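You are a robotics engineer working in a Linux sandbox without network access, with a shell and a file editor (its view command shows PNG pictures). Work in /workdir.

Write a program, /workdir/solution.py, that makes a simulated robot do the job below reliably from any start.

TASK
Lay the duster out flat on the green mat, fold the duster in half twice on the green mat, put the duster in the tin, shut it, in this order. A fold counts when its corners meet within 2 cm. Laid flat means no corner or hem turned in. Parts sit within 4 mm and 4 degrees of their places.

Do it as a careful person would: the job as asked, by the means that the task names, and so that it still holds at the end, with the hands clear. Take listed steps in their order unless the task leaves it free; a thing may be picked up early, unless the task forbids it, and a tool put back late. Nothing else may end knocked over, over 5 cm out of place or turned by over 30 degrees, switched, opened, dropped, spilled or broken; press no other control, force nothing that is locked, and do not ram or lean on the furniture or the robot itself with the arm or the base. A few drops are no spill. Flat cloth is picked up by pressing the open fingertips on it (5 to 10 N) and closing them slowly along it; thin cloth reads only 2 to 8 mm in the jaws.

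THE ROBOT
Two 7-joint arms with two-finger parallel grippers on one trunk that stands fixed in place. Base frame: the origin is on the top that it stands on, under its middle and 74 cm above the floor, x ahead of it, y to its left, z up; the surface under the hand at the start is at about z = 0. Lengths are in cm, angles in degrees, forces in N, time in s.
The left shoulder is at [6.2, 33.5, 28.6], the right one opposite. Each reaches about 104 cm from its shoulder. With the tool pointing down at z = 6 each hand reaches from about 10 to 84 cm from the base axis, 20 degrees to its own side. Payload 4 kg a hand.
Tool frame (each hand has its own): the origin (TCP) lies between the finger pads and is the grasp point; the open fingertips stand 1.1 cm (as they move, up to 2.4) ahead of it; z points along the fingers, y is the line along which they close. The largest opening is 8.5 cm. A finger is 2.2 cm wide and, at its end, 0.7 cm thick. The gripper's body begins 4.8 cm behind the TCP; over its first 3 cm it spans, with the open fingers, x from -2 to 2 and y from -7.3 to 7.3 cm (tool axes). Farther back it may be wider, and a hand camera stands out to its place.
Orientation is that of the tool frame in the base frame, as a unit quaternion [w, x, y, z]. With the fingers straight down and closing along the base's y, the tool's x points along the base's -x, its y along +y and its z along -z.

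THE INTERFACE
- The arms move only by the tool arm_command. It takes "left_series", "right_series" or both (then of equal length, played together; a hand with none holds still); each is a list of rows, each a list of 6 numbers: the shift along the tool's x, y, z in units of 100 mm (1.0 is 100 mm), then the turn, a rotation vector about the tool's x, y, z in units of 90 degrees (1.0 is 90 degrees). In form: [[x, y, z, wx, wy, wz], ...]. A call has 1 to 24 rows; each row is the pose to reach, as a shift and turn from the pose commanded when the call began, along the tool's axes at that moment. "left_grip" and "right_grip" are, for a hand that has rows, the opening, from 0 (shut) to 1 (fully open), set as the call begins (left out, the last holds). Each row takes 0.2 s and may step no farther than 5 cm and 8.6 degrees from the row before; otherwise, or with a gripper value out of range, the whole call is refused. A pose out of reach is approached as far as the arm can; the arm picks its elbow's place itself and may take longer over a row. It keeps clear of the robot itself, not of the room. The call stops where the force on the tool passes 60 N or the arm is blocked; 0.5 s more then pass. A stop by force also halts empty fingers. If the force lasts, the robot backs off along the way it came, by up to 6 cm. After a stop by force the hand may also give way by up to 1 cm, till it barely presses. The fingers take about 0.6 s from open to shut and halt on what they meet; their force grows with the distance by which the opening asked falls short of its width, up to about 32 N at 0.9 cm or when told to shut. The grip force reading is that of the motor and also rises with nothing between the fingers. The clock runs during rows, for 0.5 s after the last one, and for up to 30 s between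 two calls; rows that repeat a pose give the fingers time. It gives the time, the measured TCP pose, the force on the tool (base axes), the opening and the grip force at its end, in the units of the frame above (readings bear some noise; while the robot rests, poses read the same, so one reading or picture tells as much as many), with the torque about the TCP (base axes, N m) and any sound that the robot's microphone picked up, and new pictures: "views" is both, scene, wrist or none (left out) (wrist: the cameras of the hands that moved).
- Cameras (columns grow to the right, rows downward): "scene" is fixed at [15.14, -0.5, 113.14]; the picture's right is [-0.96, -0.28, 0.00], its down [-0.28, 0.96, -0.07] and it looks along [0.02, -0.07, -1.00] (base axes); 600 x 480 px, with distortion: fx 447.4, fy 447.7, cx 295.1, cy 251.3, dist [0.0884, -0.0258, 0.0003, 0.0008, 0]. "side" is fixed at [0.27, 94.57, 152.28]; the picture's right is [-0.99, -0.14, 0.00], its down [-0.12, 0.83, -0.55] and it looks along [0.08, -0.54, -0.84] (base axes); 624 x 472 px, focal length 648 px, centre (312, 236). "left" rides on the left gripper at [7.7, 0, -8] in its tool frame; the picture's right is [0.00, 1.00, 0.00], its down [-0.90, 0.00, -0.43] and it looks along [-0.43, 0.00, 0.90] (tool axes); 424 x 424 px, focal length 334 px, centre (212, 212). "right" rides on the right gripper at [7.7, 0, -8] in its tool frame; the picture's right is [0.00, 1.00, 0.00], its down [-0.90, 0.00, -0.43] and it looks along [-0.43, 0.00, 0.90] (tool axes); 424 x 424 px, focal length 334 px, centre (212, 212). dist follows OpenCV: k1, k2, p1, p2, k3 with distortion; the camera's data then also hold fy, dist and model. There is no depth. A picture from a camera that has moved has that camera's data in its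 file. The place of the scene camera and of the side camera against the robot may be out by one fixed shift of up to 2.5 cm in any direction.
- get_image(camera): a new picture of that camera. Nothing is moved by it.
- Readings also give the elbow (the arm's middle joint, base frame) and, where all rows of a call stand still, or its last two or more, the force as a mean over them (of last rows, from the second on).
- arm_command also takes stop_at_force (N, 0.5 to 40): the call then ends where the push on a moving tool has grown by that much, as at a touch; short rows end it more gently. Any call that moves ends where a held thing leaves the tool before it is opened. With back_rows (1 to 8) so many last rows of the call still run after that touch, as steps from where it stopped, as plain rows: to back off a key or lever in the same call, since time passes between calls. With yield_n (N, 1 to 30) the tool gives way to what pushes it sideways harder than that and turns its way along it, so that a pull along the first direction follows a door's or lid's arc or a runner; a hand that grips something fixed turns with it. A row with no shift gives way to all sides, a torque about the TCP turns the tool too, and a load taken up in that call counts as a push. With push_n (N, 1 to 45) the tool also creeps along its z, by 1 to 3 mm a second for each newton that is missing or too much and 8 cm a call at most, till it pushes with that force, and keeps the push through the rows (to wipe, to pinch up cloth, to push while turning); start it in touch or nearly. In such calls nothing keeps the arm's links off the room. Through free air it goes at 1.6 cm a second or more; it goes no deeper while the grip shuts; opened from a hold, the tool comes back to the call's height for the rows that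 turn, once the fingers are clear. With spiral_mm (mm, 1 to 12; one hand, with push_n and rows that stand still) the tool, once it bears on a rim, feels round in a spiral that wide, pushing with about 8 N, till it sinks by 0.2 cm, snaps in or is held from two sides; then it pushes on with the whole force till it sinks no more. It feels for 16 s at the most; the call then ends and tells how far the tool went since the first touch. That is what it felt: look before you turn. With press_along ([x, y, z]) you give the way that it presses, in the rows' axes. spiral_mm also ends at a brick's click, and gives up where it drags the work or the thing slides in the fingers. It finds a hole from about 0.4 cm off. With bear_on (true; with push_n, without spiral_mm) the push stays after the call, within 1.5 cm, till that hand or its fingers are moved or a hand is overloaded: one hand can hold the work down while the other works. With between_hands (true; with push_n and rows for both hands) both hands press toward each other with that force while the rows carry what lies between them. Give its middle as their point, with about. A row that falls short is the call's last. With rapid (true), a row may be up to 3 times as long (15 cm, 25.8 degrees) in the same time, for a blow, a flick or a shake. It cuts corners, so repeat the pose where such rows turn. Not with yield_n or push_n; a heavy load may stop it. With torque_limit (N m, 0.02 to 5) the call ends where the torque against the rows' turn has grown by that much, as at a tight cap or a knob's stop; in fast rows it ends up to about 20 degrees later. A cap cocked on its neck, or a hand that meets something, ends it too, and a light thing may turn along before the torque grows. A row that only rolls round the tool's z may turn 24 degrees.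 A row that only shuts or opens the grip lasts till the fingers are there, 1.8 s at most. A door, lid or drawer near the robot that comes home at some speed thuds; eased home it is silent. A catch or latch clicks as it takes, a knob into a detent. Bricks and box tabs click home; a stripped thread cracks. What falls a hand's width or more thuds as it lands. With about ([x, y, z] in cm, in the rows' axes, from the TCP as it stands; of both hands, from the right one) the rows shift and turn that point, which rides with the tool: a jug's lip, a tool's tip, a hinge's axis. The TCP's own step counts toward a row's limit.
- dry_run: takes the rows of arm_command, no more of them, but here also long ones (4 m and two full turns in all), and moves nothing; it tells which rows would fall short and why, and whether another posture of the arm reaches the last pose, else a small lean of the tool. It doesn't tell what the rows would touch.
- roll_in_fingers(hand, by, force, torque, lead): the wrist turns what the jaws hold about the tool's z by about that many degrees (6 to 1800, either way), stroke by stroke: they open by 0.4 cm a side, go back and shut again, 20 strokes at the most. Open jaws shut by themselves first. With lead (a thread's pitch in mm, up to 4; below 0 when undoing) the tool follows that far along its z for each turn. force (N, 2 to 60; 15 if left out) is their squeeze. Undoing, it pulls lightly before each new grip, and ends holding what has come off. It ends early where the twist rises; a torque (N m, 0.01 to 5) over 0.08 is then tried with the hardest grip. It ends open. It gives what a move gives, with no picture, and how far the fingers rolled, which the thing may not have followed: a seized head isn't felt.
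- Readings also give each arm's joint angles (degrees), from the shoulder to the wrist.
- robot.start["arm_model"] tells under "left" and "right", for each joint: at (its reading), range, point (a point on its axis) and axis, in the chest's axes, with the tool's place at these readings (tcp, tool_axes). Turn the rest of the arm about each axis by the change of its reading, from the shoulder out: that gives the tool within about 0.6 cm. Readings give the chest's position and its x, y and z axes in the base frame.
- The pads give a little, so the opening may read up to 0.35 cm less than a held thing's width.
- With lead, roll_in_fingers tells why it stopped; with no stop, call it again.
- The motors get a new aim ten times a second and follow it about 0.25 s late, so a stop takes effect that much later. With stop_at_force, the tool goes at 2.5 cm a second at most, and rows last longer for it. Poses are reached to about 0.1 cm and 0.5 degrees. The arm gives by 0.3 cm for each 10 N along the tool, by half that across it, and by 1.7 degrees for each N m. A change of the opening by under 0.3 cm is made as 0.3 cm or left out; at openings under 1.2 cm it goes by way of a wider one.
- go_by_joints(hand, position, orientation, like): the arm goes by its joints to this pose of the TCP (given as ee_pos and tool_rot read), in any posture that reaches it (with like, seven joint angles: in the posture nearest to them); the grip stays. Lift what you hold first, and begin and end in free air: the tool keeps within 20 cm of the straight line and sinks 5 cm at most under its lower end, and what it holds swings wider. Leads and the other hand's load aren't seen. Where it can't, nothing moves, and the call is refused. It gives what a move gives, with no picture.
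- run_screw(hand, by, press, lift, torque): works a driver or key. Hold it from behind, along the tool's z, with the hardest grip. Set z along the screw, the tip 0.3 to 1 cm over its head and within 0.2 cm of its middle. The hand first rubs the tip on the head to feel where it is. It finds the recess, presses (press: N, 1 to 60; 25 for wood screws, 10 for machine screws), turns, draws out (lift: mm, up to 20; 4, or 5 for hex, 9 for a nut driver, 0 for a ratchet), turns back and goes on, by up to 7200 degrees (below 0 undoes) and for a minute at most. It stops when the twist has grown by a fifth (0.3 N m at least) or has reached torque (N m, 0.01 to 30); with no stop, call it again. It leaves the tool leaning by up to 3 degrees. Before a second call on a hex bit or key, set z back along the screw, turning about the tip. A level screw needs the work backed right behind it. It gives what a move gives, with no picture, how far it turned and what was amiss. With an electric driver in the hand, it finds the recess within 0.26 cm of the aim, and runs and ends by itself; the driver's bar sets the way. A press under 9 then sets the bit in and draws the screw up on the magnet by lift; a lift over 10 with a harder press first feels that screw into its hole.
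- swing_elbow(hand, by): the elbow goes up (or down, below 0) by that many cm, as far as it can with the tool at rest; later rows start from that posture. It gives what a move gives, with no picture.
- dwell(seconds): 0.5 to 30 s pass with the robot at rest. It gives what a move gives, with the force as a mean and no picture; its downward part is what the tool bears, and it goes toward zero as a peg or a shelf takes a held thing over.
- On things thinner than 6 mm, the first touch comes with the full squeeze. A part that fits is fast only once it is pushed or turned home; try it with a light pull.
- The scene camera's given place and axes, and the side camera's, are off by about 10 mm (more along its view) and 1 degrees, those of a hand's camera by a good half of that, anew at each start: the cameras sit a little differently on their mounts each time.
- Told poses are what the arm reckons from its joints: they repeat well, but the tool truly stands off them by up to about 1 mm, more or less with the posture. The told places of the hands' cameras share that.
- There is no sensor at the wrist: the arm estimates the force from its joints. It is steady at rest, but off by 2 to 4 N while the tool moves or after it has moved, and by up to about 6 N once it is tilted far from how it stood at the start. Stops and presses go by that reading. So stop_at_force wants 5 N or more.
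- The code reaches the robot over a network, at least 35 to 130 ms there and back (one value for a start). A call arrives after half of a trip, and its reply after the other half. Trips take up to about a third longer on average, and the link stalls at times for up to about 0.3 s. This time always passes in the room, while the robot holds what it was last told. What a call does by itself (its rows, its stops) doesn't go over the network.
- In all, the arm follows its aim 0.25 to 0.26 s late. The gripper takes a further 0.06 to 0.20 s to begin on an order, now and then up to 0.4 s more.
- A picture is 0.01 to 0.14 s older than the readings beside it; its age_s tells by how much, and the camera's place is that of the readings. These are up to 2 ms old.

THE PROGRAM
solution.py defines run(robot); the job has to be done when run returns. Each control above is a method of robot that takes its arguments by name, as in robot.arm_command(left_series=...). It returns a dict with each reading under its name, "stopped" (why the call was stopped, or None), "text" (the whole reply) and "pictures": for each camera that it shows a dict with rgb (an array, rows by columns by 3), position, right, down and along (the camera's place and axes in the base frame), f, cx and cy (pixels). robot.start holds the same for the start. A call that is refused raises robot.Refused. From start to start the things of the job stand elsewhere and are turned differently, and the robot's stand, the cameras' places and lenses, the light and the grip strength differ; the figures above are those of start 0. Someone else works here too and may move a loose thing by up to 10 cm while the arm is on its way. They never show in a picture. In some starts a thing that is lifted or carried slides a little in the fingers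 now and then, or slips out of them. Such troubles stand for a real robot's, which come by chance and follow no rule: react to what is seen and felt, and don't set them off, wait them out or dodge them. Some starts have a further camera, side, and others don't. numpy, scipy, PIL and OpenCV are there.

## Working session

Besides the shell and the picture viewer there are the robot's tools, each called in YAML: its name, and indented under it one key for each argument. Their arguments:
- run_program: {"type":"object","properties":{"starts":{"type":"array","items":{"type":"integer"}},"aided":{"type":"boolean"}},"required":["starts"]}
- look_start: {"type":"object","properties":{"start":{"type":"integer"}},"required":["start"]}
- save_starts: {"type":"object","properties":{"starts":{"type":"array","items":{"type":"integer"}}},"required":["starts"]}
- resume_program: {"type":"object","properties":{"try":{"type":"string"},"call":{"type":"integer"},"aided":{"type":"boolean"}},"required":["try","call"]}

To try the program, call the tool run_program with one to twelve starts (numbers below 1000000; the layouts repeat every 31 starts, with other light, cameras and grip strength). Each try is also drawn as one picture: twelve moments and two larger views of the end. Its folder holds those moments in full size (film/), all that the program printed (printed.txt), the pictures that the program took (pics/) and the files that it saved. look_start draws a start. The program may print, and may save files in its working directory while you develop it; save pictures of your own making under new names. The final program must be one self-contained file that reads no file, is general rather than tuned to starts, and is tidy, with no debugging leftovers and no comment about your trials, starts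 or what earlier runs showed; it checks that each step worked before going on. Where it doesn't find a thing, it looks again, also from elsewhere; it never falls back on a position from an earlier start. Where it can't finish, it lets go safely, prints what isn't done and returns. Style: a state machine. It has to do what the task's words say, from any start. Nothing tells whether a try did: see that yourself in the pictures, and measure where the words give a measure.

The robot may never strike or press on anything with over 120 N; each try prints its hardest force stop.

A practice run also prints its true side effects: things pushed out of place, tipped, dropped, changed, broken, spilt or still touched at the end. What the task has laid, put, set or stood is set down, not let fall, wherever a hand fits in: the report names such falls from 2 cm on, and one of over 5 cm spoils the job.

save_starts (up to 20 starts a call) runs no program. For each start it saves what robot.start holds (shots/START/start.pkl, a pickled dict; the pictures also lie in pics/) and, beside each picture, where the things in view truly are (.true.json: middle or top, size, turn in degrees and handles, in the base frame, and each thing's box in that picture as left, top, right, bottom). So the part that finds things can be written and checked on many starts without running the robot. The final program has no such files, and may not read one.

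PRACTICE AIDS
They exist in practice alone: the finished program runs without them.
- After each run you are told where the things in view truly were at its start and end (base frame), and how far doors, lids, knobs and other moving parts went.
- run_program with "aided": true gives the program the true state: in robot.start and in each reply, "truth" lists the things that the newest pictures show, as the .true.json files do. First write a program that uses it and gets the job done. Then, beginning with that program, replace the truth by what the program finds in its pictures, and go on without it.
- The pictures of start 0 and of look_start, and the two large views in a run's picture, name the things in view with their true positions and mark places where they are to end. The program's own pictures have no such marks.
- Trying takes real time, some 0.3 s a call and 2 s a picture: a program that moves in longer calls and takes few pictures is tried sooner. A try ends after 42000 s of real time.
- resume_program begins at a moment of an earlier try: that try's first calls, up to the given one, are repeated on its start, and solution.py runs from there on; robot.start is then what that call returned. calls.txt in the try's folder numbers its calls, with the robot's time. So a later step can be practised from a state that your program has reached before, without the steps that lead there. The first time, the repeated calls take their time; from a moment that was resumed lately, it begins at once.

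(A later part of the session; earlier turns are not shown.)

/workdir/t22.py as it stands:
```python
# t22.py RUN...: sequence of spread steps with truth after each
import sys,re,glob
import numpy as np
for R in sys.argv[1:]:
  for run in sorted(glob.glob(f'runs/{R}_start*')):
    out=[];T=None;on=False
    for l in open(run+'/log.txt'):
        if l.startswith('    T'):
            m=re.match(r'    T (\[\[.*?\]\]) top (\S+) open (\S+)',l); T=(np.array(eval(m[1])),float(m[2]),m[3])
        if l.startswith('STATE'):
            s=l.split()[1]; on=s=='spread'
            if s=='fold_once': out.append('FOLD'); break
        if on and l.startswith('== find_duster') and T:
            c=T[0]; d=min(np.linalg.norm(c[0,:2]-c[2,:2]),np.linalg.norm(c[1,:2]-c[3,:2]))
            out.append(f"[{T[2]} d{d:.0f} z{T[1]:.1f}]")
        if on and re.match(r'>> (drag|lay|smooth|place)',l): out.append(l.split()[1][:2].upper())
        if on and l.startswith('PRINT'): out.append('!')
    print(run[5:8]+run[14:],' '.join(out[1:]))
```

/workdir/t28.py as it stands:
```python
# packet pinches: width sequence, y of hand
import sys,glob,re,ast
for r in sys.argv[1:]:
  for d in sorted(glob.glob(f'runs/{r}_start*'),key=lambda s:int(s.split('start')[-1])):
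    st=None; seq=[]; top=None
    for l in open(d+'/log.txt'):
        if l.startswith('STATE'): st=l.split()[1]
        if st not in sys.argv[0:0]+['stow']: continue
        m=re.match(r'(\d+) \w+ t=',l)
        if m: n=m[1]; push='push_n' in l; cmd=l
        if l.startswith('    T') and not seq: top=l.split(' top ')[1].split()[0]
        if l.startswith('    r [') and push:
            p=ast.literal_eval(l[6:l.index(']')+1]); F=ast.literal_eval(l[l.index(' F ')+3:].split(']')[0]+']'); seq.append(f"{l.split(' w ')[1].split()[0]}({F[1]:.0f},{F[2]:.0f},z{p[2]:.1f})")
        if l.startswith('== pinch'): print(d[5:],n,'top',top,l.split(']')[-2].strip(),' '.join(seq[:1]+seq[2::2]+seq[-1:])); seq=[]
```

run_program:
  starts: [186,187,192,201,217,218,223,208,248,249,254,239]
  aided: true

```text
start 186: the program ran to its end; ended at 616 s after 310 calls; force stops 0; side effects: none; picture: runs/046_start186/film.png
truly, at the start (base frame, cm): duster middle [10.2, -13.2, 2.0], its own corners [[6.0, -10.5, 0.1], [10.5, -23.5, 0.1], [14.7, -23.5, 0.1], [12.4, -1.9, 0.3]], 33% lying open; green mat top [15.0, 17.0, 0.2], turned -90.0 degrees; tin top [44.9, -7.2, 0.4], turned 54.0 degrees; tin middle [44.9, -7.2, 2.5], turned 54.0 degrees; tin lid middle [33.5, -42.2, 1.8], turned 7.0 degrees
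truly, at the end (base frame, cm): duster middle [22.6, 13.8, 0.5], its own corners [[32.2, 30.1, 1.2], [7.4, 22.1, 1.7], [13.5, -3.0, 0.1], [38.1, 8.3, 0.1]], 90% lying open; green mat top [15.0, 17.0, 0.2], turned -90.0 degrees; tin top [51.1, -17.2, 0.4], turned 54.0 degrees; tin middle [51.1, -17.2, 2.5], turned 54.0 degrees; tin lid middle [33.5, -42.2, 1.8], turned 7.0 degrees; new screen middle [24.0, 46.5, 1.3], turned -90.0 degrees; screen rest middle [23.5, 46.5, 0.6], turned -90.0 degrees; yellow scrap tray middle [8.0, 45.5, 1.3], turned -90.0 degrees; red battery cover middle [17.5, 64.0, 2.4], turned -90.0 degrees; keypad phone leaflet middle [43.4, 64.0, 13.3], turned -90.0 degrees; inner frame middle [17.5, 64.0, 2.4], turned -90.0 degrees
spread: the duster is not where it was
ENOUGH

start 187: the program ran to its end; ended at 589 s after 271 calls; force stops 0; side effects: none; picture: runs/046_start187/film.png
truly, at the start (base frame, cm): duster middle [5.0, -14.7, 1.8], its own corners [[0.4, -10.9, 0.1], [0.7, -24.5, 0.1], [6.0, -25.1, 3.4], [10.7, -6.0, 0.1]], 35% lying open; green mat top [15.0, 17.0, 0.2], turned -90.0 degrees; tin top [43.7, -6.2, 0.5], turned 14.0 degrees; tin middle [43.8, -6.2, 2.6], turned 14.0 degrees; tin lid middle [40.9, -32.4, 1.8], turned -85.0 degrees
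truly, at the end (base frame, cm): duster middle [24.1, 15.0, 0.5], its own corners [[17.9, 1.1, 1.3], [18.0, 1.1, 1.5], [17.7, 28.8, 1.3], [17.7, 28.4, 0.9]], 49% lying open; green mat top [15.0, 17.0, 0.2], turned -90.0 degrees; tin top [53.9, -6.1, 0.4], turned 1.0 degrees; tin middle [53.9, -6.1, 2.5], turned 1.0 degrees; tin lid middle [40.9, -32.4, 1.8], turned -85.0 degrees; new screen middle [24.0, 46.5, 1.3], turned -90.0 degrees; screen rest middle [23.5, 46.5, 0.6], turned -90.0 degrees; yellow scrap tray middle [8.0, 45.5, 1.3], turned -90.0 degrees; keypad phone leaflet middle [43.4, 64.0, 13.3], turned -90.0 degrees; red battery cover middle [17.5, 64.0, 2.4], turned -90.0 degrees
spread: there is no room for the arms
spread: the duster is not where it was
ENOUGH

start 192: the program ran to its end; ended at 529 s after 235 calls; force stops 0; side effects: none; picture: runs/046_start192/film.png
truly, at the start (base frame, cm): duster middle [9.7, -14.6, 1.7], its own corners [[7.0, -12.4, 0.1], [9.1, -23.9, 0.1], [10.9, -25.6, 0.1], [14.6, -5.8, 0.1]], 33% lying open; green mat top [15.0, 17.0, 0.2], turned -90.0 degrees; tin top [38.6, -15.1, 0.4], turned -76.0 degrees; tin middle [38.6, -15.1, 2.5], turned -76.0 degrees; tin lid middle [33.2, -42.3, 1.8], turned 5.0 degrees
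truly, at the end (base frame, cm): duster middle [39.0, -17.4, 1.1], its own corners [[31.1, -14.4, 1.1], [31.2, -13.0, 1.1], [30.2, -15.5, 0.9], [30.9, -12.2, 0.6]], 25% lying open; green mat top [15.0, 17.0, 0.2], turned -90.0 degrees; tin top [38.7, -15.1, 0.4], turned -76.0 degrees; tin middle [38.7, -15.1, 2.5], turned -76.0 degrees; tin lid middle [33.2, -42.3, 1.8], turned 5.0 degrees; keypad phone leaflet middle [43.4, 64.0, 13.3], turned -90.0 degrees; new screen middle [24.0, 46.5, 1.3], turned -90.0 degrees; screen rest middle [23.5, 46.5, 0.6], turned -90.0 degrees; yellow scrap tray middle [8.0, 45.5, 1.3], turned -90.0 degrees
ENOUGH

start 201: the program ran to its end; ended at 528 s after 250 calls; force stops 0; side effects: none; picture: runs/046_start201/film.png
truly, at the start (base frame, cm): duster middle [8.5, -16.4, 1.4], its own corners [[6.7, -13.1, 0.1], [5.7, -26.5, 0.1], [8.9, -26.9, 0.1], [12.5, -7.2, 0.1]], 32% lying open; green mat top [15.0, 17.0, 0.2], turned -90.0 degrees; tin top [40.8, -14.2, 0.4], turned -88.0 degrees; tin middle [40.8, -14.2, 2.5], turned -88.0 degrees; tin lid middle [41.6, -40.0, 1.8], turned 34.0 degrees
truly, at the end (base frame, cm): duster middle [22.2, 13.7, 0.4], its own corners [[11.3, -1.6, 0.7], [6.7, 25.1, 1.8], [33.3, 28.5, 1.5], [36.5, 3.4, 0.1]], 97% lying open; green mat top [15.0, 17.0, 0.2], turned -90.0 degrees; tin top [52.9, -14.1, 0.4], turned -89.0 degrees; tin middle [52.9, -14.1, 2.5], turned -89.0 degrees; tin lid middle [41.6, -40.0, 1.8], turned 34.0 degrees; keypad phone leaflet middle [43.4, 64.0, 13.3], turned -90.0 degrees; new screen middle [24.0, 46.5, 1.3], turned -90.0 degrees; screen rest middle [23.5, 46.5, 0.6], turned -90.0 degrees; yellow scrap tray middle [8.0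, 45.5, 1.3], turned -90.0 degrees
spread: the left hand does not get through
spread: the duster is not where it was
spread: the left hand does not get through
ENOUGH

start 217: the program ran to its end; ended at 567 s after 257 calls; force stops 0; side effects: none; picture: runs/046_start217/film.png
truly, at the start (base frame, cm): duster middle [10.2, -13.2, 2.0], its own corners [[6.0, -10.5, 0.1], [10.5, -23.5, 0.1], [14.7, -23.5, 0.1], [12.4, -1.9, 0.3]], 33% lying open; green mat top [15.0, 17.0, 0.2], turned -90.0 degrees; tin top [44.9, -7.2, 0.4], turned 54.0 degrees; tin middle [44.9, -7.2, 2.5], turned 54.0 degrees; tin lid middle [33.5, -42.2, 1.8], turned 7.0 degrees
truly, at the end (base frame, cm): duster middle [15.9, 16.5, 0.4], its own corners [[33.5, 8.6, 0.6], [23.6, 34.1, 1.4], [-1.2, 24.7, 1.0], [7.9, -1.1, 0.9]], 98% lying open; green mat top [15.0, 17.0, 0.2], turned -90.0 degrees; tin top [51.0, -17.4, 0.4], turned 53.0 degrees; tin middle [51.0, -17.4, 2.5], turned 53.0 degrees; tin lid middle [33.5, -42.2, 1.8], turned 7.0 degrees; red battery cover middle [17.5, 64.0, 2.4], turned -90.0 degrees; inner frame middle [17.5, 64.0, 2.4], turned -90.0 degrees; keypad phone leaflet middle [43.4, 64.0, 13.3], turned -90.0 degrees; new screen middle [24.0, 46.5, 1.3], turned -90.0 degrees; screen rest middle [23.5, 46.5, 0.6], turned -90.0 degrees; yellow scrap tray middle [8.0, 45.5, 1.3], turned -90.0 degrees
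ENOUGH

start 218: the program ran to its end; ended at 612 s after 302 calls; force stops 0; side effects: none; picture: runs/046_start218/film.png
truly, at the start (base frame, cm): duster middle [5.0, -14.7, 1.8], its own corners [[0.4, -10.9, 0.1], [0.7, -24.5, 0.1], [6.0, -25.1, 3.4], [10.7, -6.0, 0.1]], 35% lying open; green mat top [15.0, 17.0, 0.2], turned -90.0 degrees; tin top [43.7, -6.2, 0.5], turned 14.0 degrees; tin middle [43.8, -6.2, 2.6], turned 14.0 degrees; tin lid middle [40.9, -32.4, 1.8], turned -85.0 degrees
truly, at the end (base frame, cm): duster middle [23.9, 21.8, 0.6], its own corners [[17.3, 27.6, 1.2], [17.2, 28.0, 1.2], [17.5, 28.2, 1.0], [17.4, 28.2, 0.9]], 26% lying open; green mat top [15.0, 17.0, 0.2], turned -90.0 degrees; tin top [53.9, -4.3, 0.4], turned 1.0 degrees; tin middle [53.9, -4.3, 2.5], turned 1.0 degrees; tin lid middle [40.9, -32.4, 1.8], turned -85.0 degrees; new screen middle [24.0, 46.5, 1.3], turned -90.0 degrees; screen rest middle [23.5, 46.5, 0.6], turned -90.0 degrees; yellow scrap tray middle [8.0, 45.5, 1.3], turned -90.0 degrees; red battery cover middle [17.5, 64.0, 2.4], turned -90.0 degrees; inner frame middle [17.5, 64.0, 2.4], turned -90.0 degrees; keypad phone leaflet middle [43.4, 64.0, 13.3], turned -90.0 degrees
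ENOUGH

start 223: the program ran to its end; ended at 513 s after 235 calls; force stops 0; side effects: none; picture: runs/046_start223/film.png
truly, at the start (base frame, cm): duster middle [9.7, -14.6, 1.7], its own corners [[7.0, -12.4, 0.1], [9.1, -23.9, 0.1], [10.9, -25.6, 0.1], [14.6, -5.8, 0.1]], 33% lying open; green mat top [15.0, 17.0, 0.2], turned -90.0 degrees; tin top [38.6, -15.1, 0.4], turned -76.0 degrees; tin middle [38.6, -15.1, 2.5], turned -76.0 degrees; tin lid middle [33.2, -42.3, 1.8], turned 5.0 degrees
truly, at the end (base frame, cm): duster middle [24.0, 14.8, 0.5], its own corners [[17.8, 29.0, 0.3], [18.0, 1.3, 0.3], [18.2, 0.7, 1.4], [17.8, 28.0, 0.5]], 51% lying open; green mat top [15.0, 17.0, 0.2], turned -90.0 degrees; tin top [40.5, -21.1, 0.4], turned -90.0 degrees; tin middle [40.5, -21.1, 2.5], turned -90.0 degrees; tin lid middle [33.2, -42.3, 1.8], turned 5.0 degrees; new screen middle [24.0, 46.5, 1.3], turned -90.0 degrees; screen rest middle [23.5, 46.5, 0.6], turned -90.0 degrees; yellow scrap tray middle [8.0, 45.5, 1.3], turned -90.0 degrees; keypad phone leaflet middle [43.4, 64.0, 13.3], turned -90.0 degrees; inner frame middle [17.5, 64.0, 2.4], turned -90.0 degrees
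ENOUGH

start 208: the program ran to its end; ended at 550 s after 270 calls; force stops 0; side effects: pc cloth is still touched; picture: runs/046_start208/film.png
truly, at the start (base frame, cm): duster middle [6.4, -16.7, 2.0], its own corners [[4.3, -12.2, 0.1], [3.0, -26.5, 0.1], [9.0, -27.5, 0.1], [12.1, -6.0, 0.1]], 35% lying open; green mat top [15.0, 17.0, 0.2], turned -90.0 degrees; tin top [36.5, -13.7, 0.4], turned 95.0 degrees; tin middle [36.5, -13.7, 2.5], turned 95.0 degrees; tin lid middle [34.8, -42.9, 1.8], turned 176.0 degrees
truly, at the end (base frame, cm): duster middle [19.0, 7.9, 0.4], its own corners [[28.3, -9.0, 0.2], [35.6, 17.5, 1.2], [11.2, 23.5, 1.8], [4.7, 0.2, 2.4]], 93% lying open; green mat top [15.0, 17.0, 0.2], turned -90.0 degrees; tin top [40.5, -21.7, 0.4], turned 95.0 degrees; tin middle [40.5, -21.7, 2.5], turned 95.0 degrees; tin lid middle [34.8, -42.9, 1.8], turned 176.0 degrees; red battery cover middle [17.5, 64.0, 2.4], turned -90.0 degrees; inner frame middle [17.5, 64.0, 2.4], turned -90.0 degrees; keypad phone leaflet middle [43.4, 64.0, 13.3], turned -90.0 degrees; new screen middle [24.0, 46.5, 1.3], turned -90.0 degrees; screen rest middle [23.5, 46.5, 0.6], turned -90.0 degrees; yellow scrap tray middle [8.0, 45.5, 1.3], turned -90.0 degrees
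spread: there is no room for the arms
spread: there is no room for the arms
ENOUGH

start 248: the program ran to its end; ended at 474 s after 224 calls; force stops 0; side effects: none; picture: runs/046_start248/film.png
truly, at the start (base frame, cm): duster middle [10.2, -13.2, 2.0], its own corners [[6.0, -10.5, 0.1], [10.5, -23.5, 0.1], [14.7, -23.5, 0.1], [12.4, -1.9, 0.3]], 33% lying open; green mat top [15.0, 17.0, 0.2], turned -90.0 degrees; tin top [44.9, -7.2, 0.4], turned 54.0 degrees; tin middle [44.9, -7.2, 2.5], turned 54.0 degrees; tin lid middle [33.5, -42.2, 1.8], turned 7.0 degrees
truly, at the end (base frame, cm): duster middle [21.1, 13.3, 0.4], its own corners [[10.0, -2.1, 0.3], [5.8, 24.8, 1.3], [32.7, 28.6, 0.3], [33.6, 3.4, 2.2]], 96% lying open; green mat top [15.0, 17.0, 0.2], turned -90.0 degrees; tin top [51.1, -17.2, 0.4], turned 53.0 degrees; tin middle [51.1, -17.2, 2.5], turned 53.0 degrees; tin lid middle [33.5, -42.2, 1.8], turned 7.0 degrees; new screen middle [24.0, 46.5, 1.3], turned -90.0 degrees; screen rest middle [23.5, 46.5, 0.6], turned -90.0 degrees; yellow scrap tray middle [8.0, 45.5, 1.3], turned -90.0 degrees; keypad phone leaflet middle [43.4, 64.0, 13.3], turned -90.0 degrees; red battery cover middle [17.5, 64.0, 2.4], turned -90.0 degrees; inner frame middle [17.5, 64.0, 2.4], turned -90.0 degrees
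ENOUGH

start 249: the program ran to its end; ended at 576 s after 256 calls; force stops 0; side effects: none; picture: runs/046_start249/film.png
truly, at the start (base frame, cm): duster middle [5.0, -14.7, 1.8], its own corners [[0.4, -10.9, 0.1], [0.7, -24.5, 0.1], [6.0, -25.1, 3.4], [10.7, -6.0, 0.1]], 35% lying open; green mat top [15.0, 17.0, 0.2], turned -90.0 degrees; tin top [43.7, -6.2, 0.5], turned 14.0 degrees; tin middle [43.8, -6.2, 2.6], turned 14.0 degrees; tin lid middle [40.9, -32.4, 1.8], turned -85.0 degrees
truly, at the end (base frame, cm): duster middle [23.8, 21.5, 0.7], its own corners [[17.2, 27.2, 2.4], [17.8, 28.4, 0.3], [17.8, 28.5, 0.6], [18.6, 27.7, 0.8]], 27% lying open; green mat top [15.0, 17.0, 0.2], turned -90.0 degrees; tin top [53.9, -6.1, 0.4], turned 0.0 degrees; tin middle [53.9, -6.1, 2.5], turned 0.0 degrees; tin lid middle [40.9, -32.4, 1.8], turned -85.0 degrees; new screen middle [24.0, 46.5, 1.3], turned -90.0 degrees; screen rest middle [23.5, 46.5, 0.6], turned -90.0 degrees; yellow scrap tray middle [8.0, 45.5, 1.3], turned -90.0 degrees; red battery cover middle [17.5, 64.0, 2.4], turned -90.0 degrees; inner frame middle [17.5, 64.0, 2.4], turned -90.0 degrees; keypad phone leaflet middle [43.4, 64.0, 13.3], turned -90.0 degrees
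spread: the duster is not where it was
ENOUGH

start 254: the program ran to its end; ended at 552 s after 256 calls; force stops 0; side effects: none; picture: runs/046_start254/film.png
truly, at the start (base frame, cm): duster middle [9.7, -14.6, 1.7], its own corners [[7.0, -12.4, 0.1], [9.1, -23.9, 0.1], [10.9, -25.6, 0.1], [14.6, -5.8, 0.1]], 33% lying open; green mat top [15.0, 17.0, 0.2], turned -90.0 degrees; tin top [38.6, -15.1, 0.4], turned -76.0 degrees; tin middle [38.6, -15.1, 2.5], turned -76.0 degrees; tin lid middle [33.2, -42.3, 1.8], turned 5.0 degrees
truly, at the end (base frame, cm): duster middle [39.2, -17.5, 1.0], its own corners [[31.0, -15.0, 1.0], [31.0, -13.6, 0.9], [31.0, -13.8, 0.7], [31.5, -12.2, 1.1]], 26% lying open; green mat top [15.0, 17.0, 0.2], turned -90.0 degrees; tin top [39.0, -15.2, 0.4], turned -76.0 degrees; tin middle [39.0, -15.2, 2.5], turned -76.0 degrees; tin lid middle [33.2, -42.3, 1.8], turned 5.0 degrees; red battery cover middle [17.5, 64.0, 2.4], turned -90.0 degrees; inner frame middle [17.5, 64.0, 2.4], turned -90.0 degrees; keypad phone leaflet middle [43.4, 64.0, 13.3], turned -90.0 degrees; new screen middle [24.0, 46.5, 1.3], turned -90.0 degrees; screen rest middle [23.5, 46.5, 0.6], turned -90.0 degrees; yellow scrap tray middle [8.0, 45.5, 1.3], turned -90.0 degrees
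ENOUGH

start 239: the program ran to its end; ended at 582 s after 266 calls; force stops 0; side effects: none; picture: runs/046_start239/film.png
truly, at the start (base frame, cm): duster middle [6.4, -16.7, 2.0], its own corners [[4.3, -12.2, 0.1], [3.0, -26.5, 0.1], [9.0, -27.5, 0.1], [12.1, -6.0, 0.1]], 35% lying open; green mat top [15.0, 17.0, 0.2], turned -90.0 degrees; tin top [36.5, -13.7, 0.4], turned 95.0 degrees; tin middle [36.5, -13.7, 2.5], turned 95.0 degrees; tin lid middle [34.8, -42.9, 1.8], turned 176.0 degrees
truly, at the end (base frame, cm): duster middle [23.9, 15.2, 0.5], its own corners [[17.7, 1.3, 0.3], [18.0, 1.4, 1.7], [17.5, 28.8, 0.7], [17.6, 28.8, 0.6]], 51% lying open; green mat top [15.0, 17.0, 0.2], turned -90.0 degrees; tin top [40.5, -21.6, 0.4], turned 95.0 degrees; tin middle [40.5, -21.6, 2.5], turned 95.0 degrees; tin lid middle [34.8, -42.9, 1.8], turned 176.0 degrees; new screen middle [24.0, 46.5, 1.3], turned -90.0 degrees; screen rest middle [23.5, 46.5, 0.6], turned -90.0 degrees; yellow scrap tray middle [8.0, 45.5, 1.3], turned -90.0 degrees
spread: the duster is not where it was
ENOUGH
```

```bash
cd /workdir; python3 t22.py 046 | cut -c1-420; for n in 186 217 248; do tail -1 runs/046_start$n/log.txt | cut -c1-100; grep -o "real=[0-9]*" runs/046_start$n/log.txt | tail -1; done
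```

```text
046186 [0.33 d16 z5.1] [0.32 d14 z4.3] DR [0.69 d20 z3.2] LA [0.98 d36 z1.7] [0.98 d36 z1.5] ! [0.95 d34 z2.5] LA [0.77 d27 z2.7] LA [0.86 d32 z2.9] SM [0.84 d34 z2.5] SM [0.82 d33 z2.9] LA !
046187 [0.31 d17 z5.6] ! [0.34 d19 z4.1] DR [0.45 d21 z4.4] LA [0.91 d37 z2.8] SM [0.77 d30 z3.3] LA [0.97 d37 z1.8] ! [0.95 d35 z2.8] SM [0.95 d35 z2.1] LA [0.98 d38 z1.6] PL [0.98 d39 z1.6] FOLD
046192 [0.34 d14 z4.4] DR [0.61 d17 z4.2] LA [0.97 d38 z1.6] PL [0.97 d38 z1.8] FOLD
046201 [0.29 d14 z4.9] [0.2 d13 z5.0] DR [0.34 d15 z5.3] LA [0.45 d7 z3.6] LA ! [0.44 d6 z3.6] LA [0.95 d36 z2.1] ! [0.91 d35 z2.5] SM [0.92 d35 z2.5] LA ! [0.9 d34 z2.6] SM [0.97 d36 z2.0] !
046208 [0.35 d18 z4.8] [0.29 d14 z5.5] DR [0.34 d11 z5.1] LA [0.63 d24 z3.6] LA [0.85 d32 z2.4] SM [0.94 d36 z2.3] PL [0.86 d36 z3.0] SM [0.95 d37 z2.1] PL [0.91 d36 z2.0] SM [0.94 d37 z2.3] [0.95 d36 z2.2] PL [0.85 d34 z2.3] SM [0.89 d34 z2.9] SM ! ! !
046217 [0.38 d17 z4.4] [0.37 d17 z5.0] DR [0.48 d19 z4.6] LA [0.69 d16 z3.0] LA [0.94 d33 z3.7] SM [0.96 d34 z3.0] SM [0.96 d36 z1.5] SM [0.98 d37 z2.4] PL [0.89 d34 z2.5] SM [0.97 d38 z1.6] [0.98 d38 z1.6] PL !
046218 [0.49 d20 z4.0] [0.4 d15 z4.0] DR [0.43 d16 z4.5] LA [0.88 d33 z3.3] SM [0.94 d36 z2.2] SM [0.98 d38 z1.8] [1.0 d38 z1.4] PL [0.98 d37 z1.7] PL [0.97 d38 z1.5] FOLD
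046223 [0.33 d17 z5.0] [0.35 d15 z4.7] DR [0.54 d19 z3.4] LA [0.75 d30 z2.3] LA [0.98 d38 z1.6] [0.99 d39 z1.5] PL [0.9 d36 z2.1] SM [0.96 d38 z1.7] PL [0.98 d38 z1.5] FOLD
046239 [0.43 d19 z3.7] LA [0.74 d32 z2.8] LA [0.79 d28 z4.2] LA [0.94 d37 z1.8] PL [0.98 d38 z1.6] ! [0.95 d36 z2.0] [0.96 d36 z1.9] PL [0.96 d36 z1.6] SM [0.99 d38 z1.6] PL [0.98 d38 z1.6] FOLD
046248 [0.27 d12 z4.3] LA [0.65 d23 z4.3] LA [0.89 d31 z2.9] SM [0.97 d36 z1.8] PL [0.91 d34 z2.1] SM [0.97 d34 z1.8] SM [0.89 d31 z3.5] LA !
046249 [0.43 d21 z3.8] LA [0.95 d34 z2.2] SM [0.92 d32 z2.4] ! [0.88 d30 z2.6] SM [0.91 d30 z2.8] LA [0.98 d36 z2.5] PL [0.97 d36 z2.8] [0.98 d37 z1.9] FOLD
046254 [0.35 d12 z5.0] LA [0.89 d28 z2.4] SM [0.87 d29 z2.3] SM [0.97 d38 z1.5] [0.99 d38 z1.5] FOLD
PRINT ENOUGH
real=4105
PRINT ENOUGH
real=3531
PRINT ENOUGH
real=3670
```

```bash
cd /workdir && A=16,0,24 python3 st.py 310 6 $(for n in 186 187 192 201; do echo 046_start$n:0-125; done) 2>&1 | tail -3; R=1 A=18,3,26 python3 st.py 310 6 $(for n in 186 187 192 201; do echo 046_start$n:0-115; done) 2>&1 | tail -3
```

```text
(no output)
```

View /workdir/m.png

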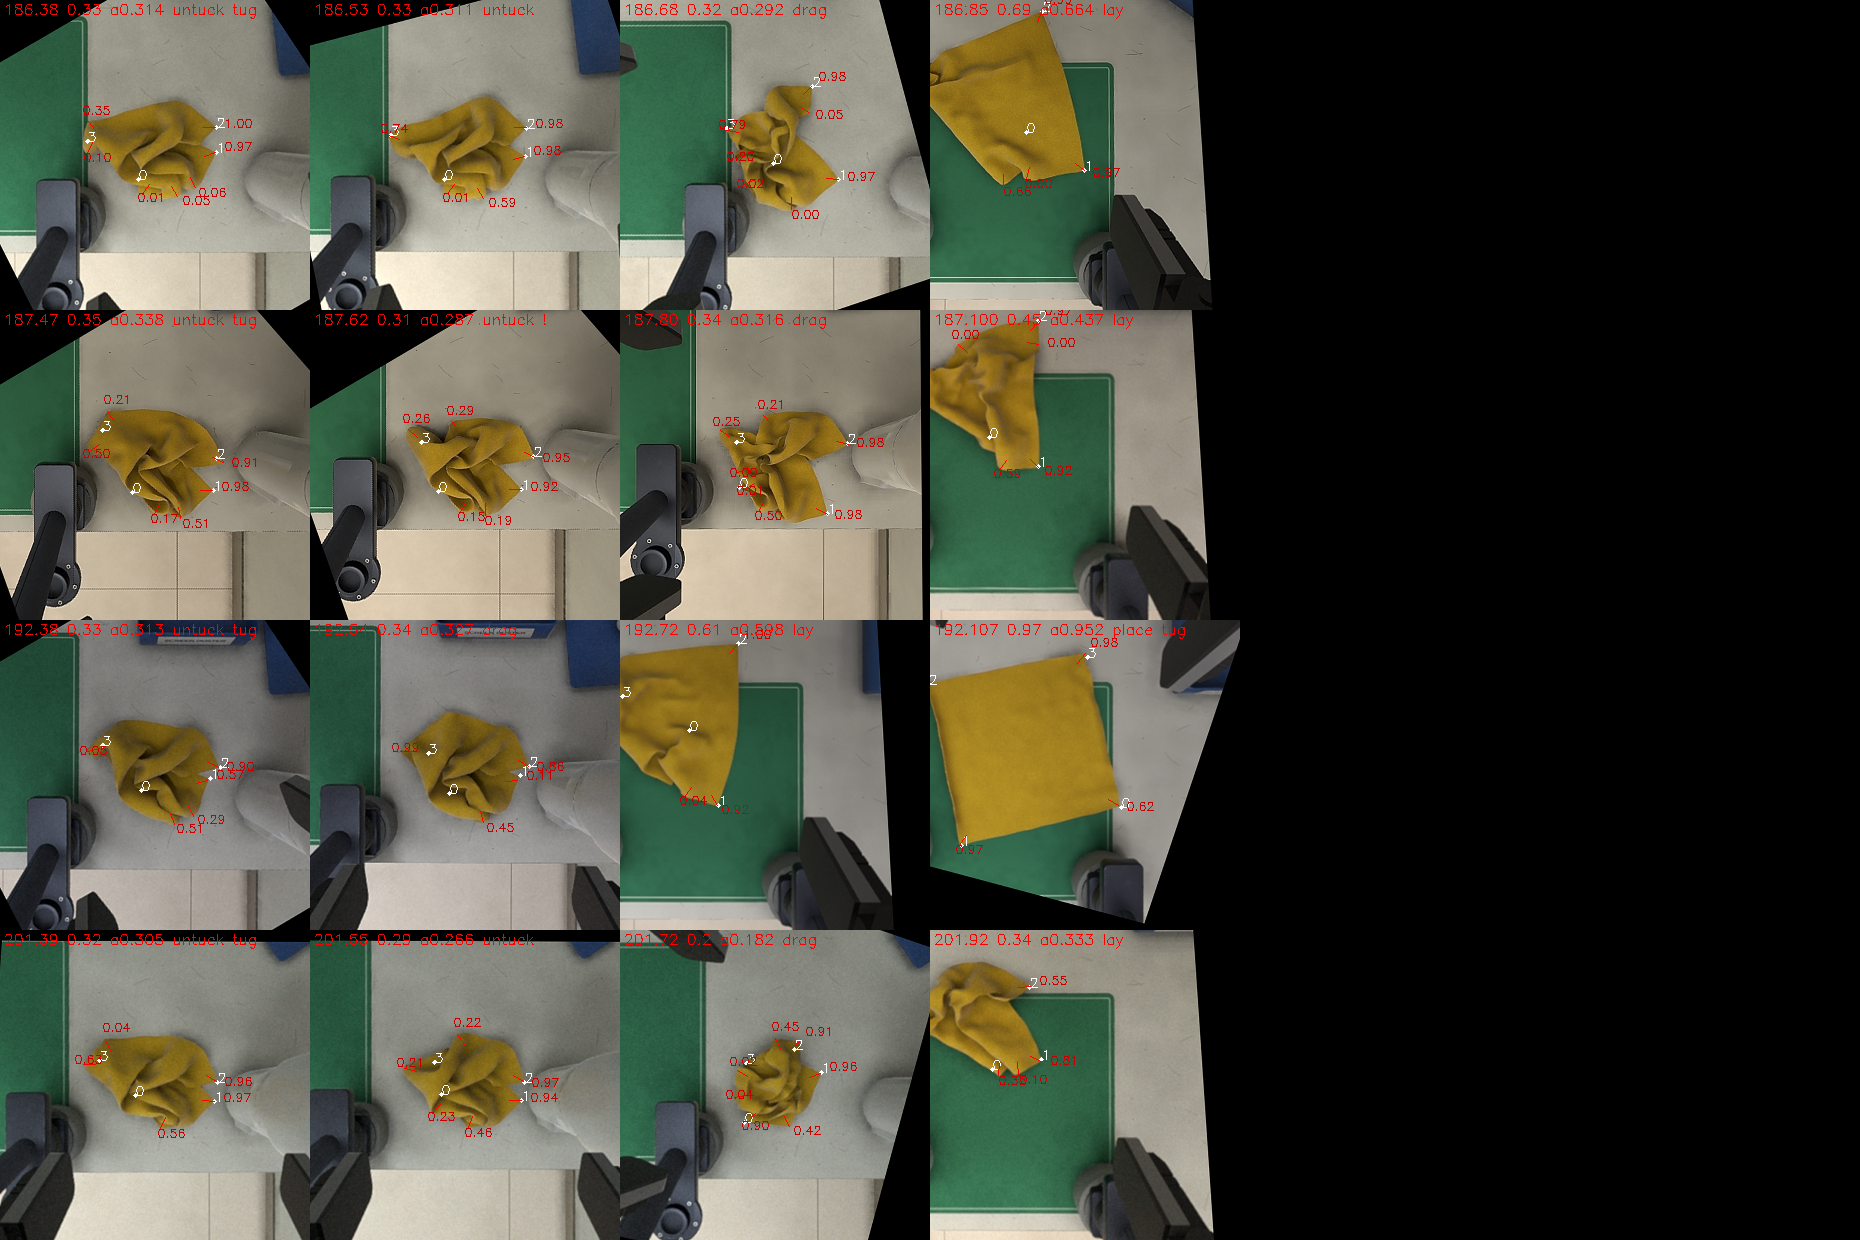

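```bash
cd /workdir && R=1 A=18,3,26 python3 st.py 380 5 $(for n in 217 218 223 208; do echo 046_start$n:0-135; done) 2>&1 | tail -3; cp m.png m1.png; R=1 A=24,14,24 python3 st.py 380 5 $(for n in 248 249 254 239; do echo 046_start$n:45-150; done) 2>&1 | tail -3
```

```text
(no output)
```

View /workdir/m1.png

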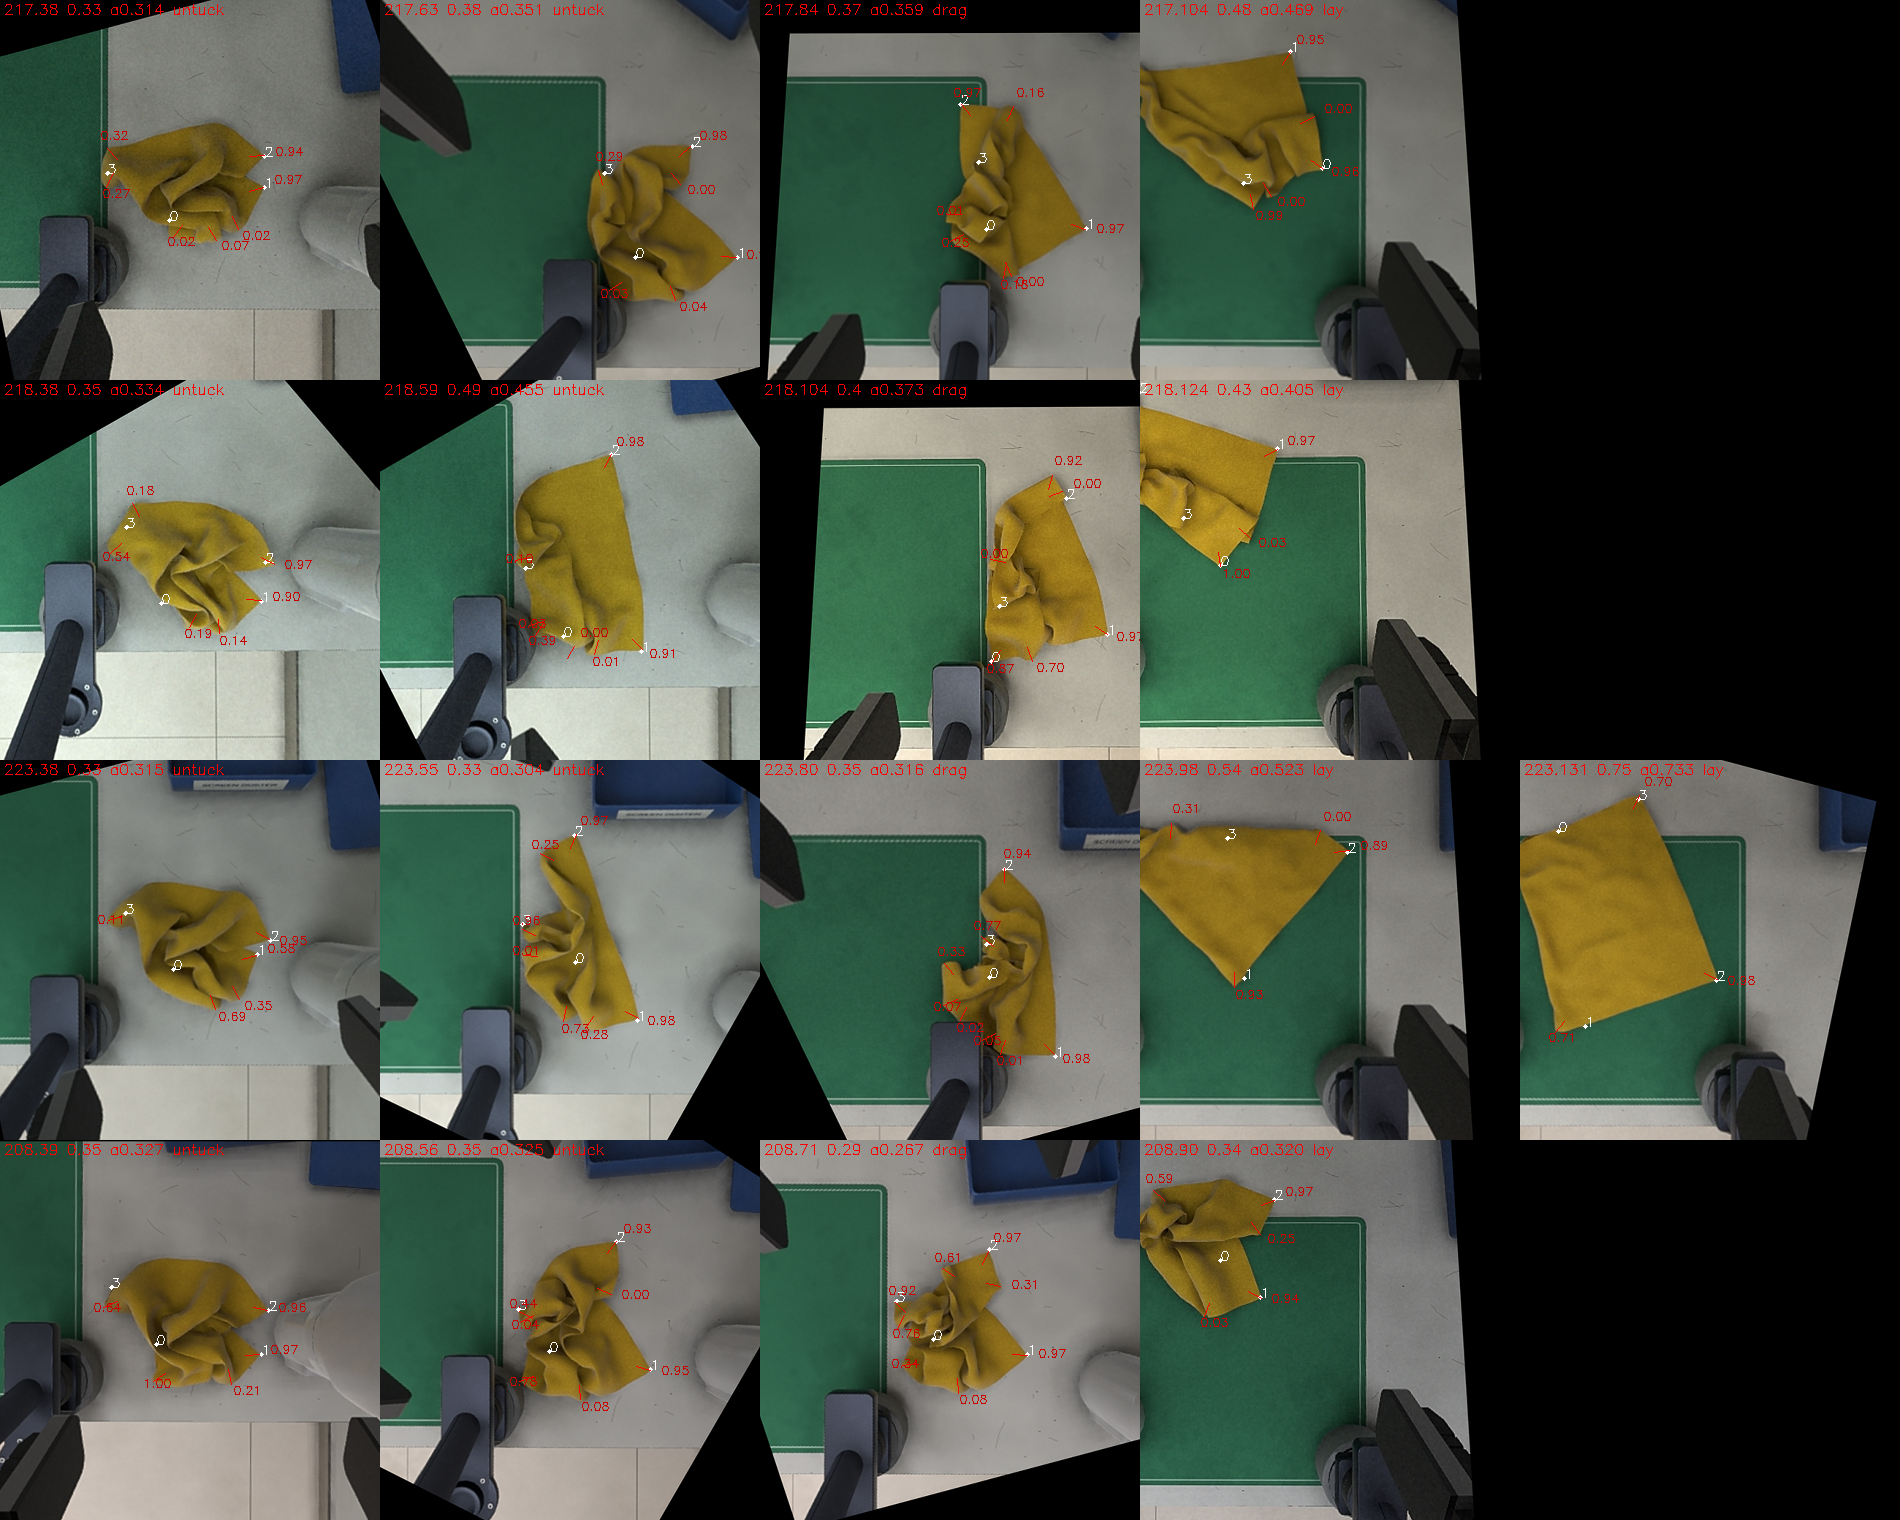

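View /workdir/m.png

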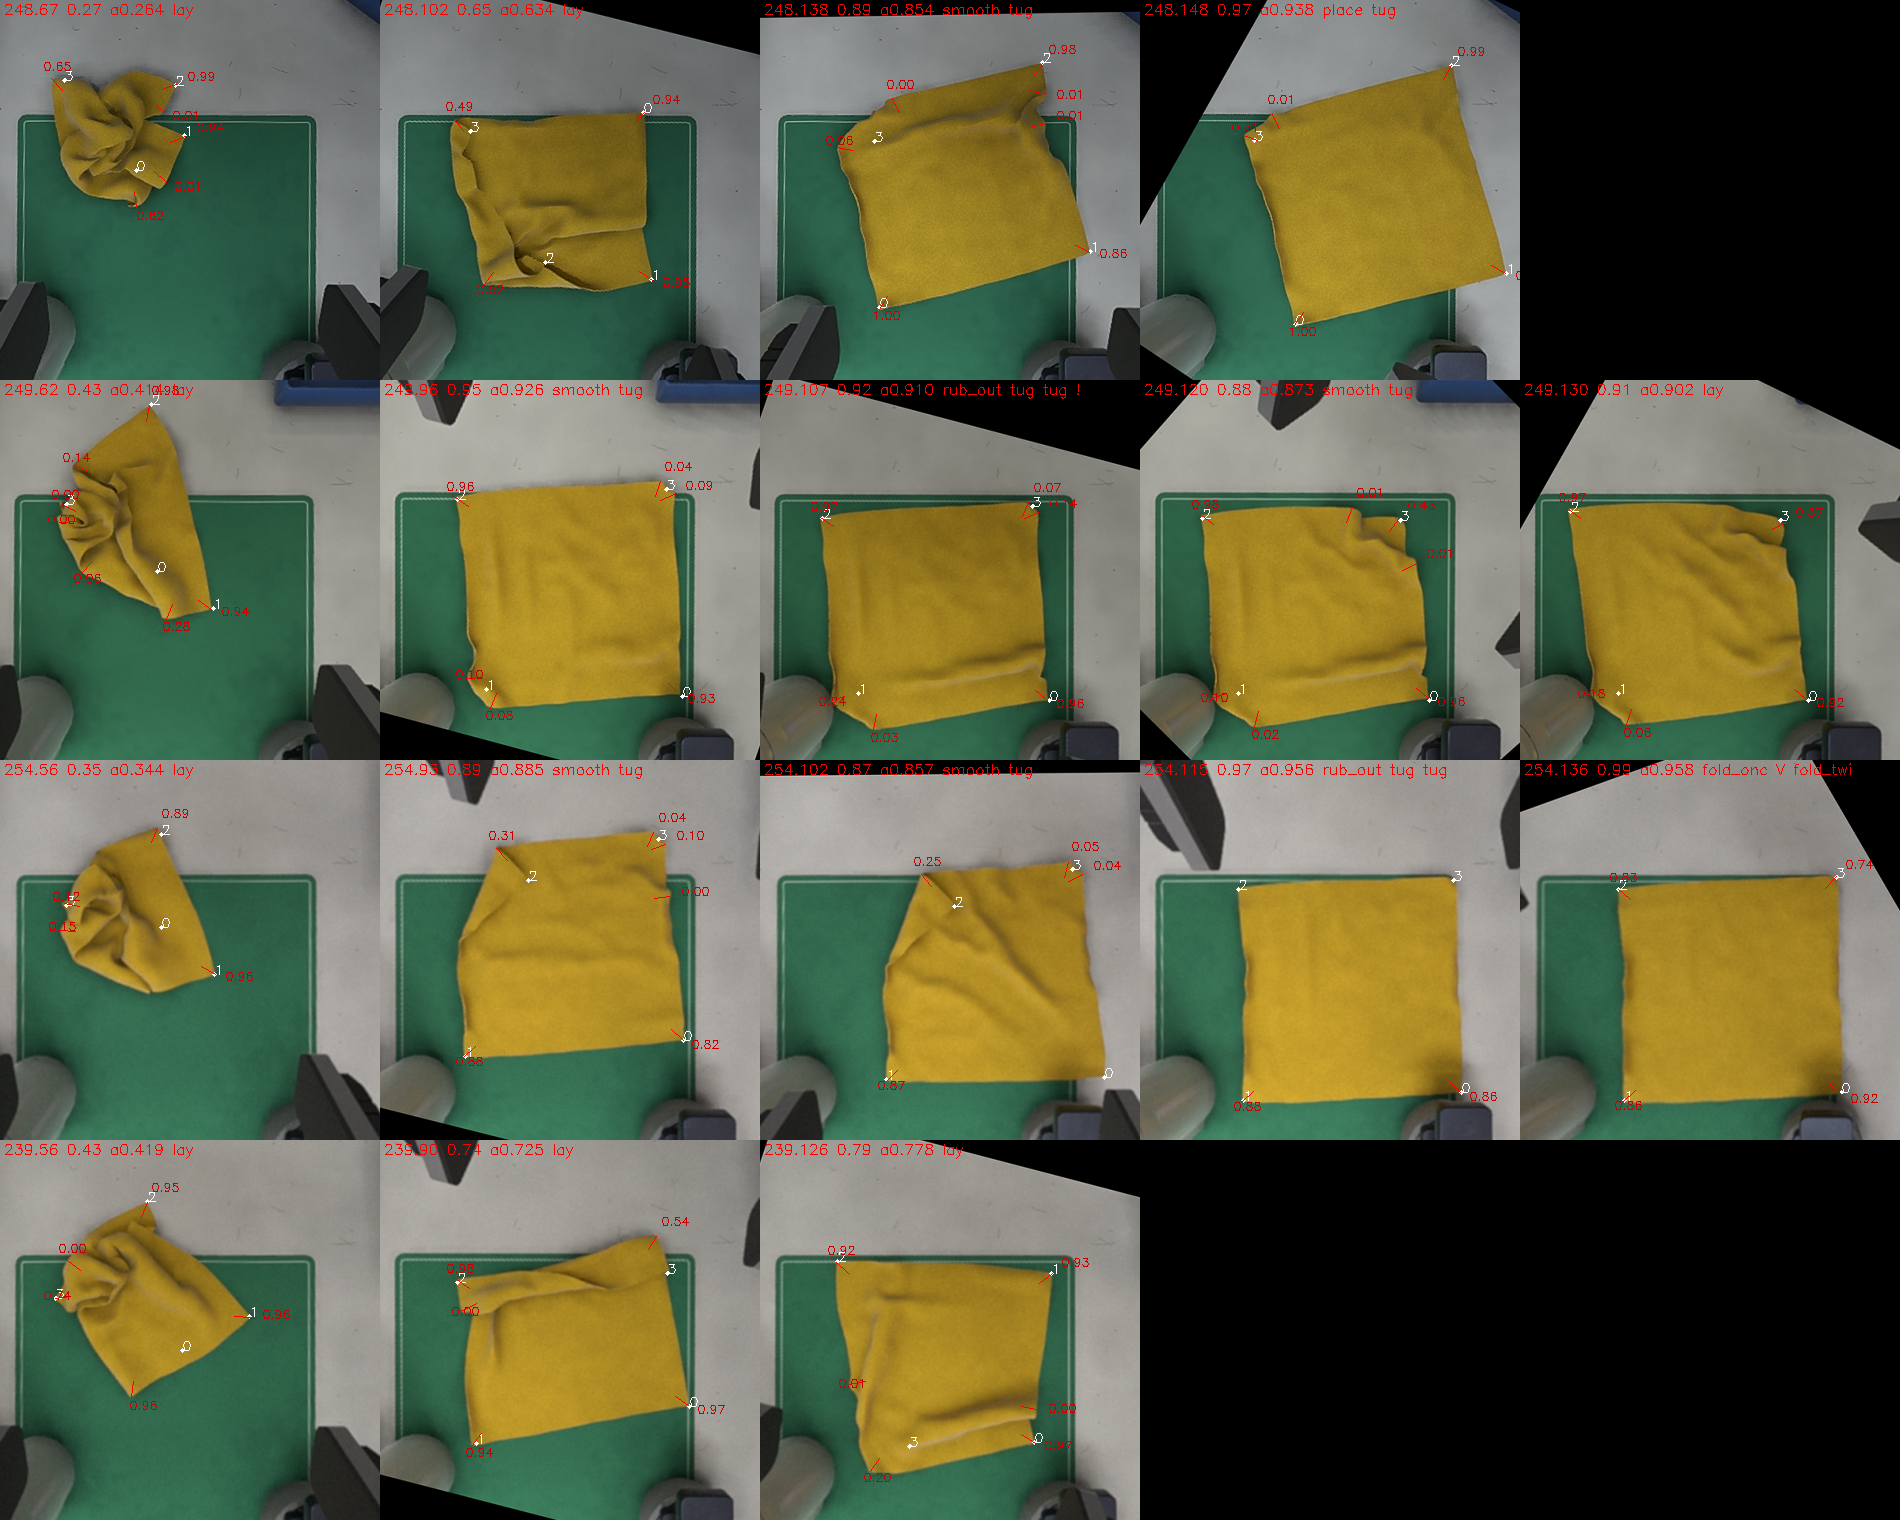

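```bash
cd /workdir && python3 t19.py 046 | cut -c1-260; python3 t28.py 046 2>&1 | cut -c1-200 | tail; python3 t30.py 046 2>&1 | cut -c1-200 | tail; grep -h "PRINT" runs/046_start*/log.txt | sort | uniq -c
```

```text
186              
187 9.0/4.8      
192 9.0/4.8 S0   f1 [ 0.1 -0.3][ 0.4  1.7] | fol 2.0 [-0.2  0.4][ 0.2  1.9][ 0.0  0.7] z1.6
201              
208              
217              
218 9.0/4.8      f1 [-0.1  0.3][ 0.1  0.3]
223 9.0/4.8      
239 9.0/4.8      
248              
249 9.0/4.8      f1 [ 0.7  1.1][ 0.7  0.0]
254 9.0/4.8 S0   f1 [ 0.0  0.0][-0.2 -0.2] | fol 1.8 [-1.1 -1.2][-0.1  0.3][-0.3 -0.4] z0.2
046_start192 211 top 2.7 5.70 15.00 88.77 5.88(-4,15,z2.4) 4.51(-13,16,z2.5) 2.89(-7,13,z2.7) 1.59(-5,16,z2.7) 0.41(-2,3,z2.9) 0.41(-2,3,z2.9)
046_start192 228 top 3.3 5.90 15.00 88.77 5.92(-3,12,z2.4) 4.62(-13,15,z2.5) 3.0(-9,16,z2.7) 1.55(-6,15,z2.8) 0.7(-2,3,z2.9) 0.7(-2,3,z2.9)
046_start254 232 top 2.4 5.70 15.00 87.75 5.92(-3,15,z2.4) 4.65(-13,18,z2.5) 3.01(-10,17,z2.7) 1.67(-1,10,z2.8) 0.68(-2,5,z2.9) 0.68(-2,5,z2.9)
046_start254 249 top 3.5 5.90 15.00 87.75 6.04(-3,13,z2.4) 4.77(-13,16,z2.5) 3.01(-6,15,z2.7) 1.49(-4,14,z2.8) 0.81(-2,2,z2.9) 0.81(-2,2,z2.9)
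046.192  q 0.73 0.96 0.93 0.86 [0.46 0.55]  diag [ 38.3  37.8] side 25.6 0.97 f1 [ 0.1 -0.3] [ 0.4  1.7]
046.218  q 0.00 0.92 0.99 0.93 [1.71 0.23]  diag [ 38.7  37.6] side 26.4 0.97 f1 [-0.1  0.3] [ 0.1  0.3]
046.249  q 0.96 0.15 0.94 0.65 [1.04 0.68]  diag [ 37.8  37.0] side 25.6 0.98 f1 [ 0.7  1.1] [ 0.7  0.0]
046.254  q 0.00 0.70 0.87 0.86 [0.41 0.45]  diag [ 38.2  38.8] side 26.6 0.99 f1 [ 0.0  0.0] [-0.2 -0.2]
     12 PRINT ENOUGH
      5 PRINT spread: the duster is not where it was
      2 PRINT spread: the left hand does not get through
      3 PRINT spread: there is no room for the arms
```

```bash
cd /workdir && R=1 A=20,14,24 python3 st.py 240 8 046_start186:100-400 046_start217:150-400 046_start218:150-260 046_start223:150-260 046_start208:130-250 046_start239:150-260 046_start187:150-270 2>&1 | tail -3
```

```text
(no output)
```

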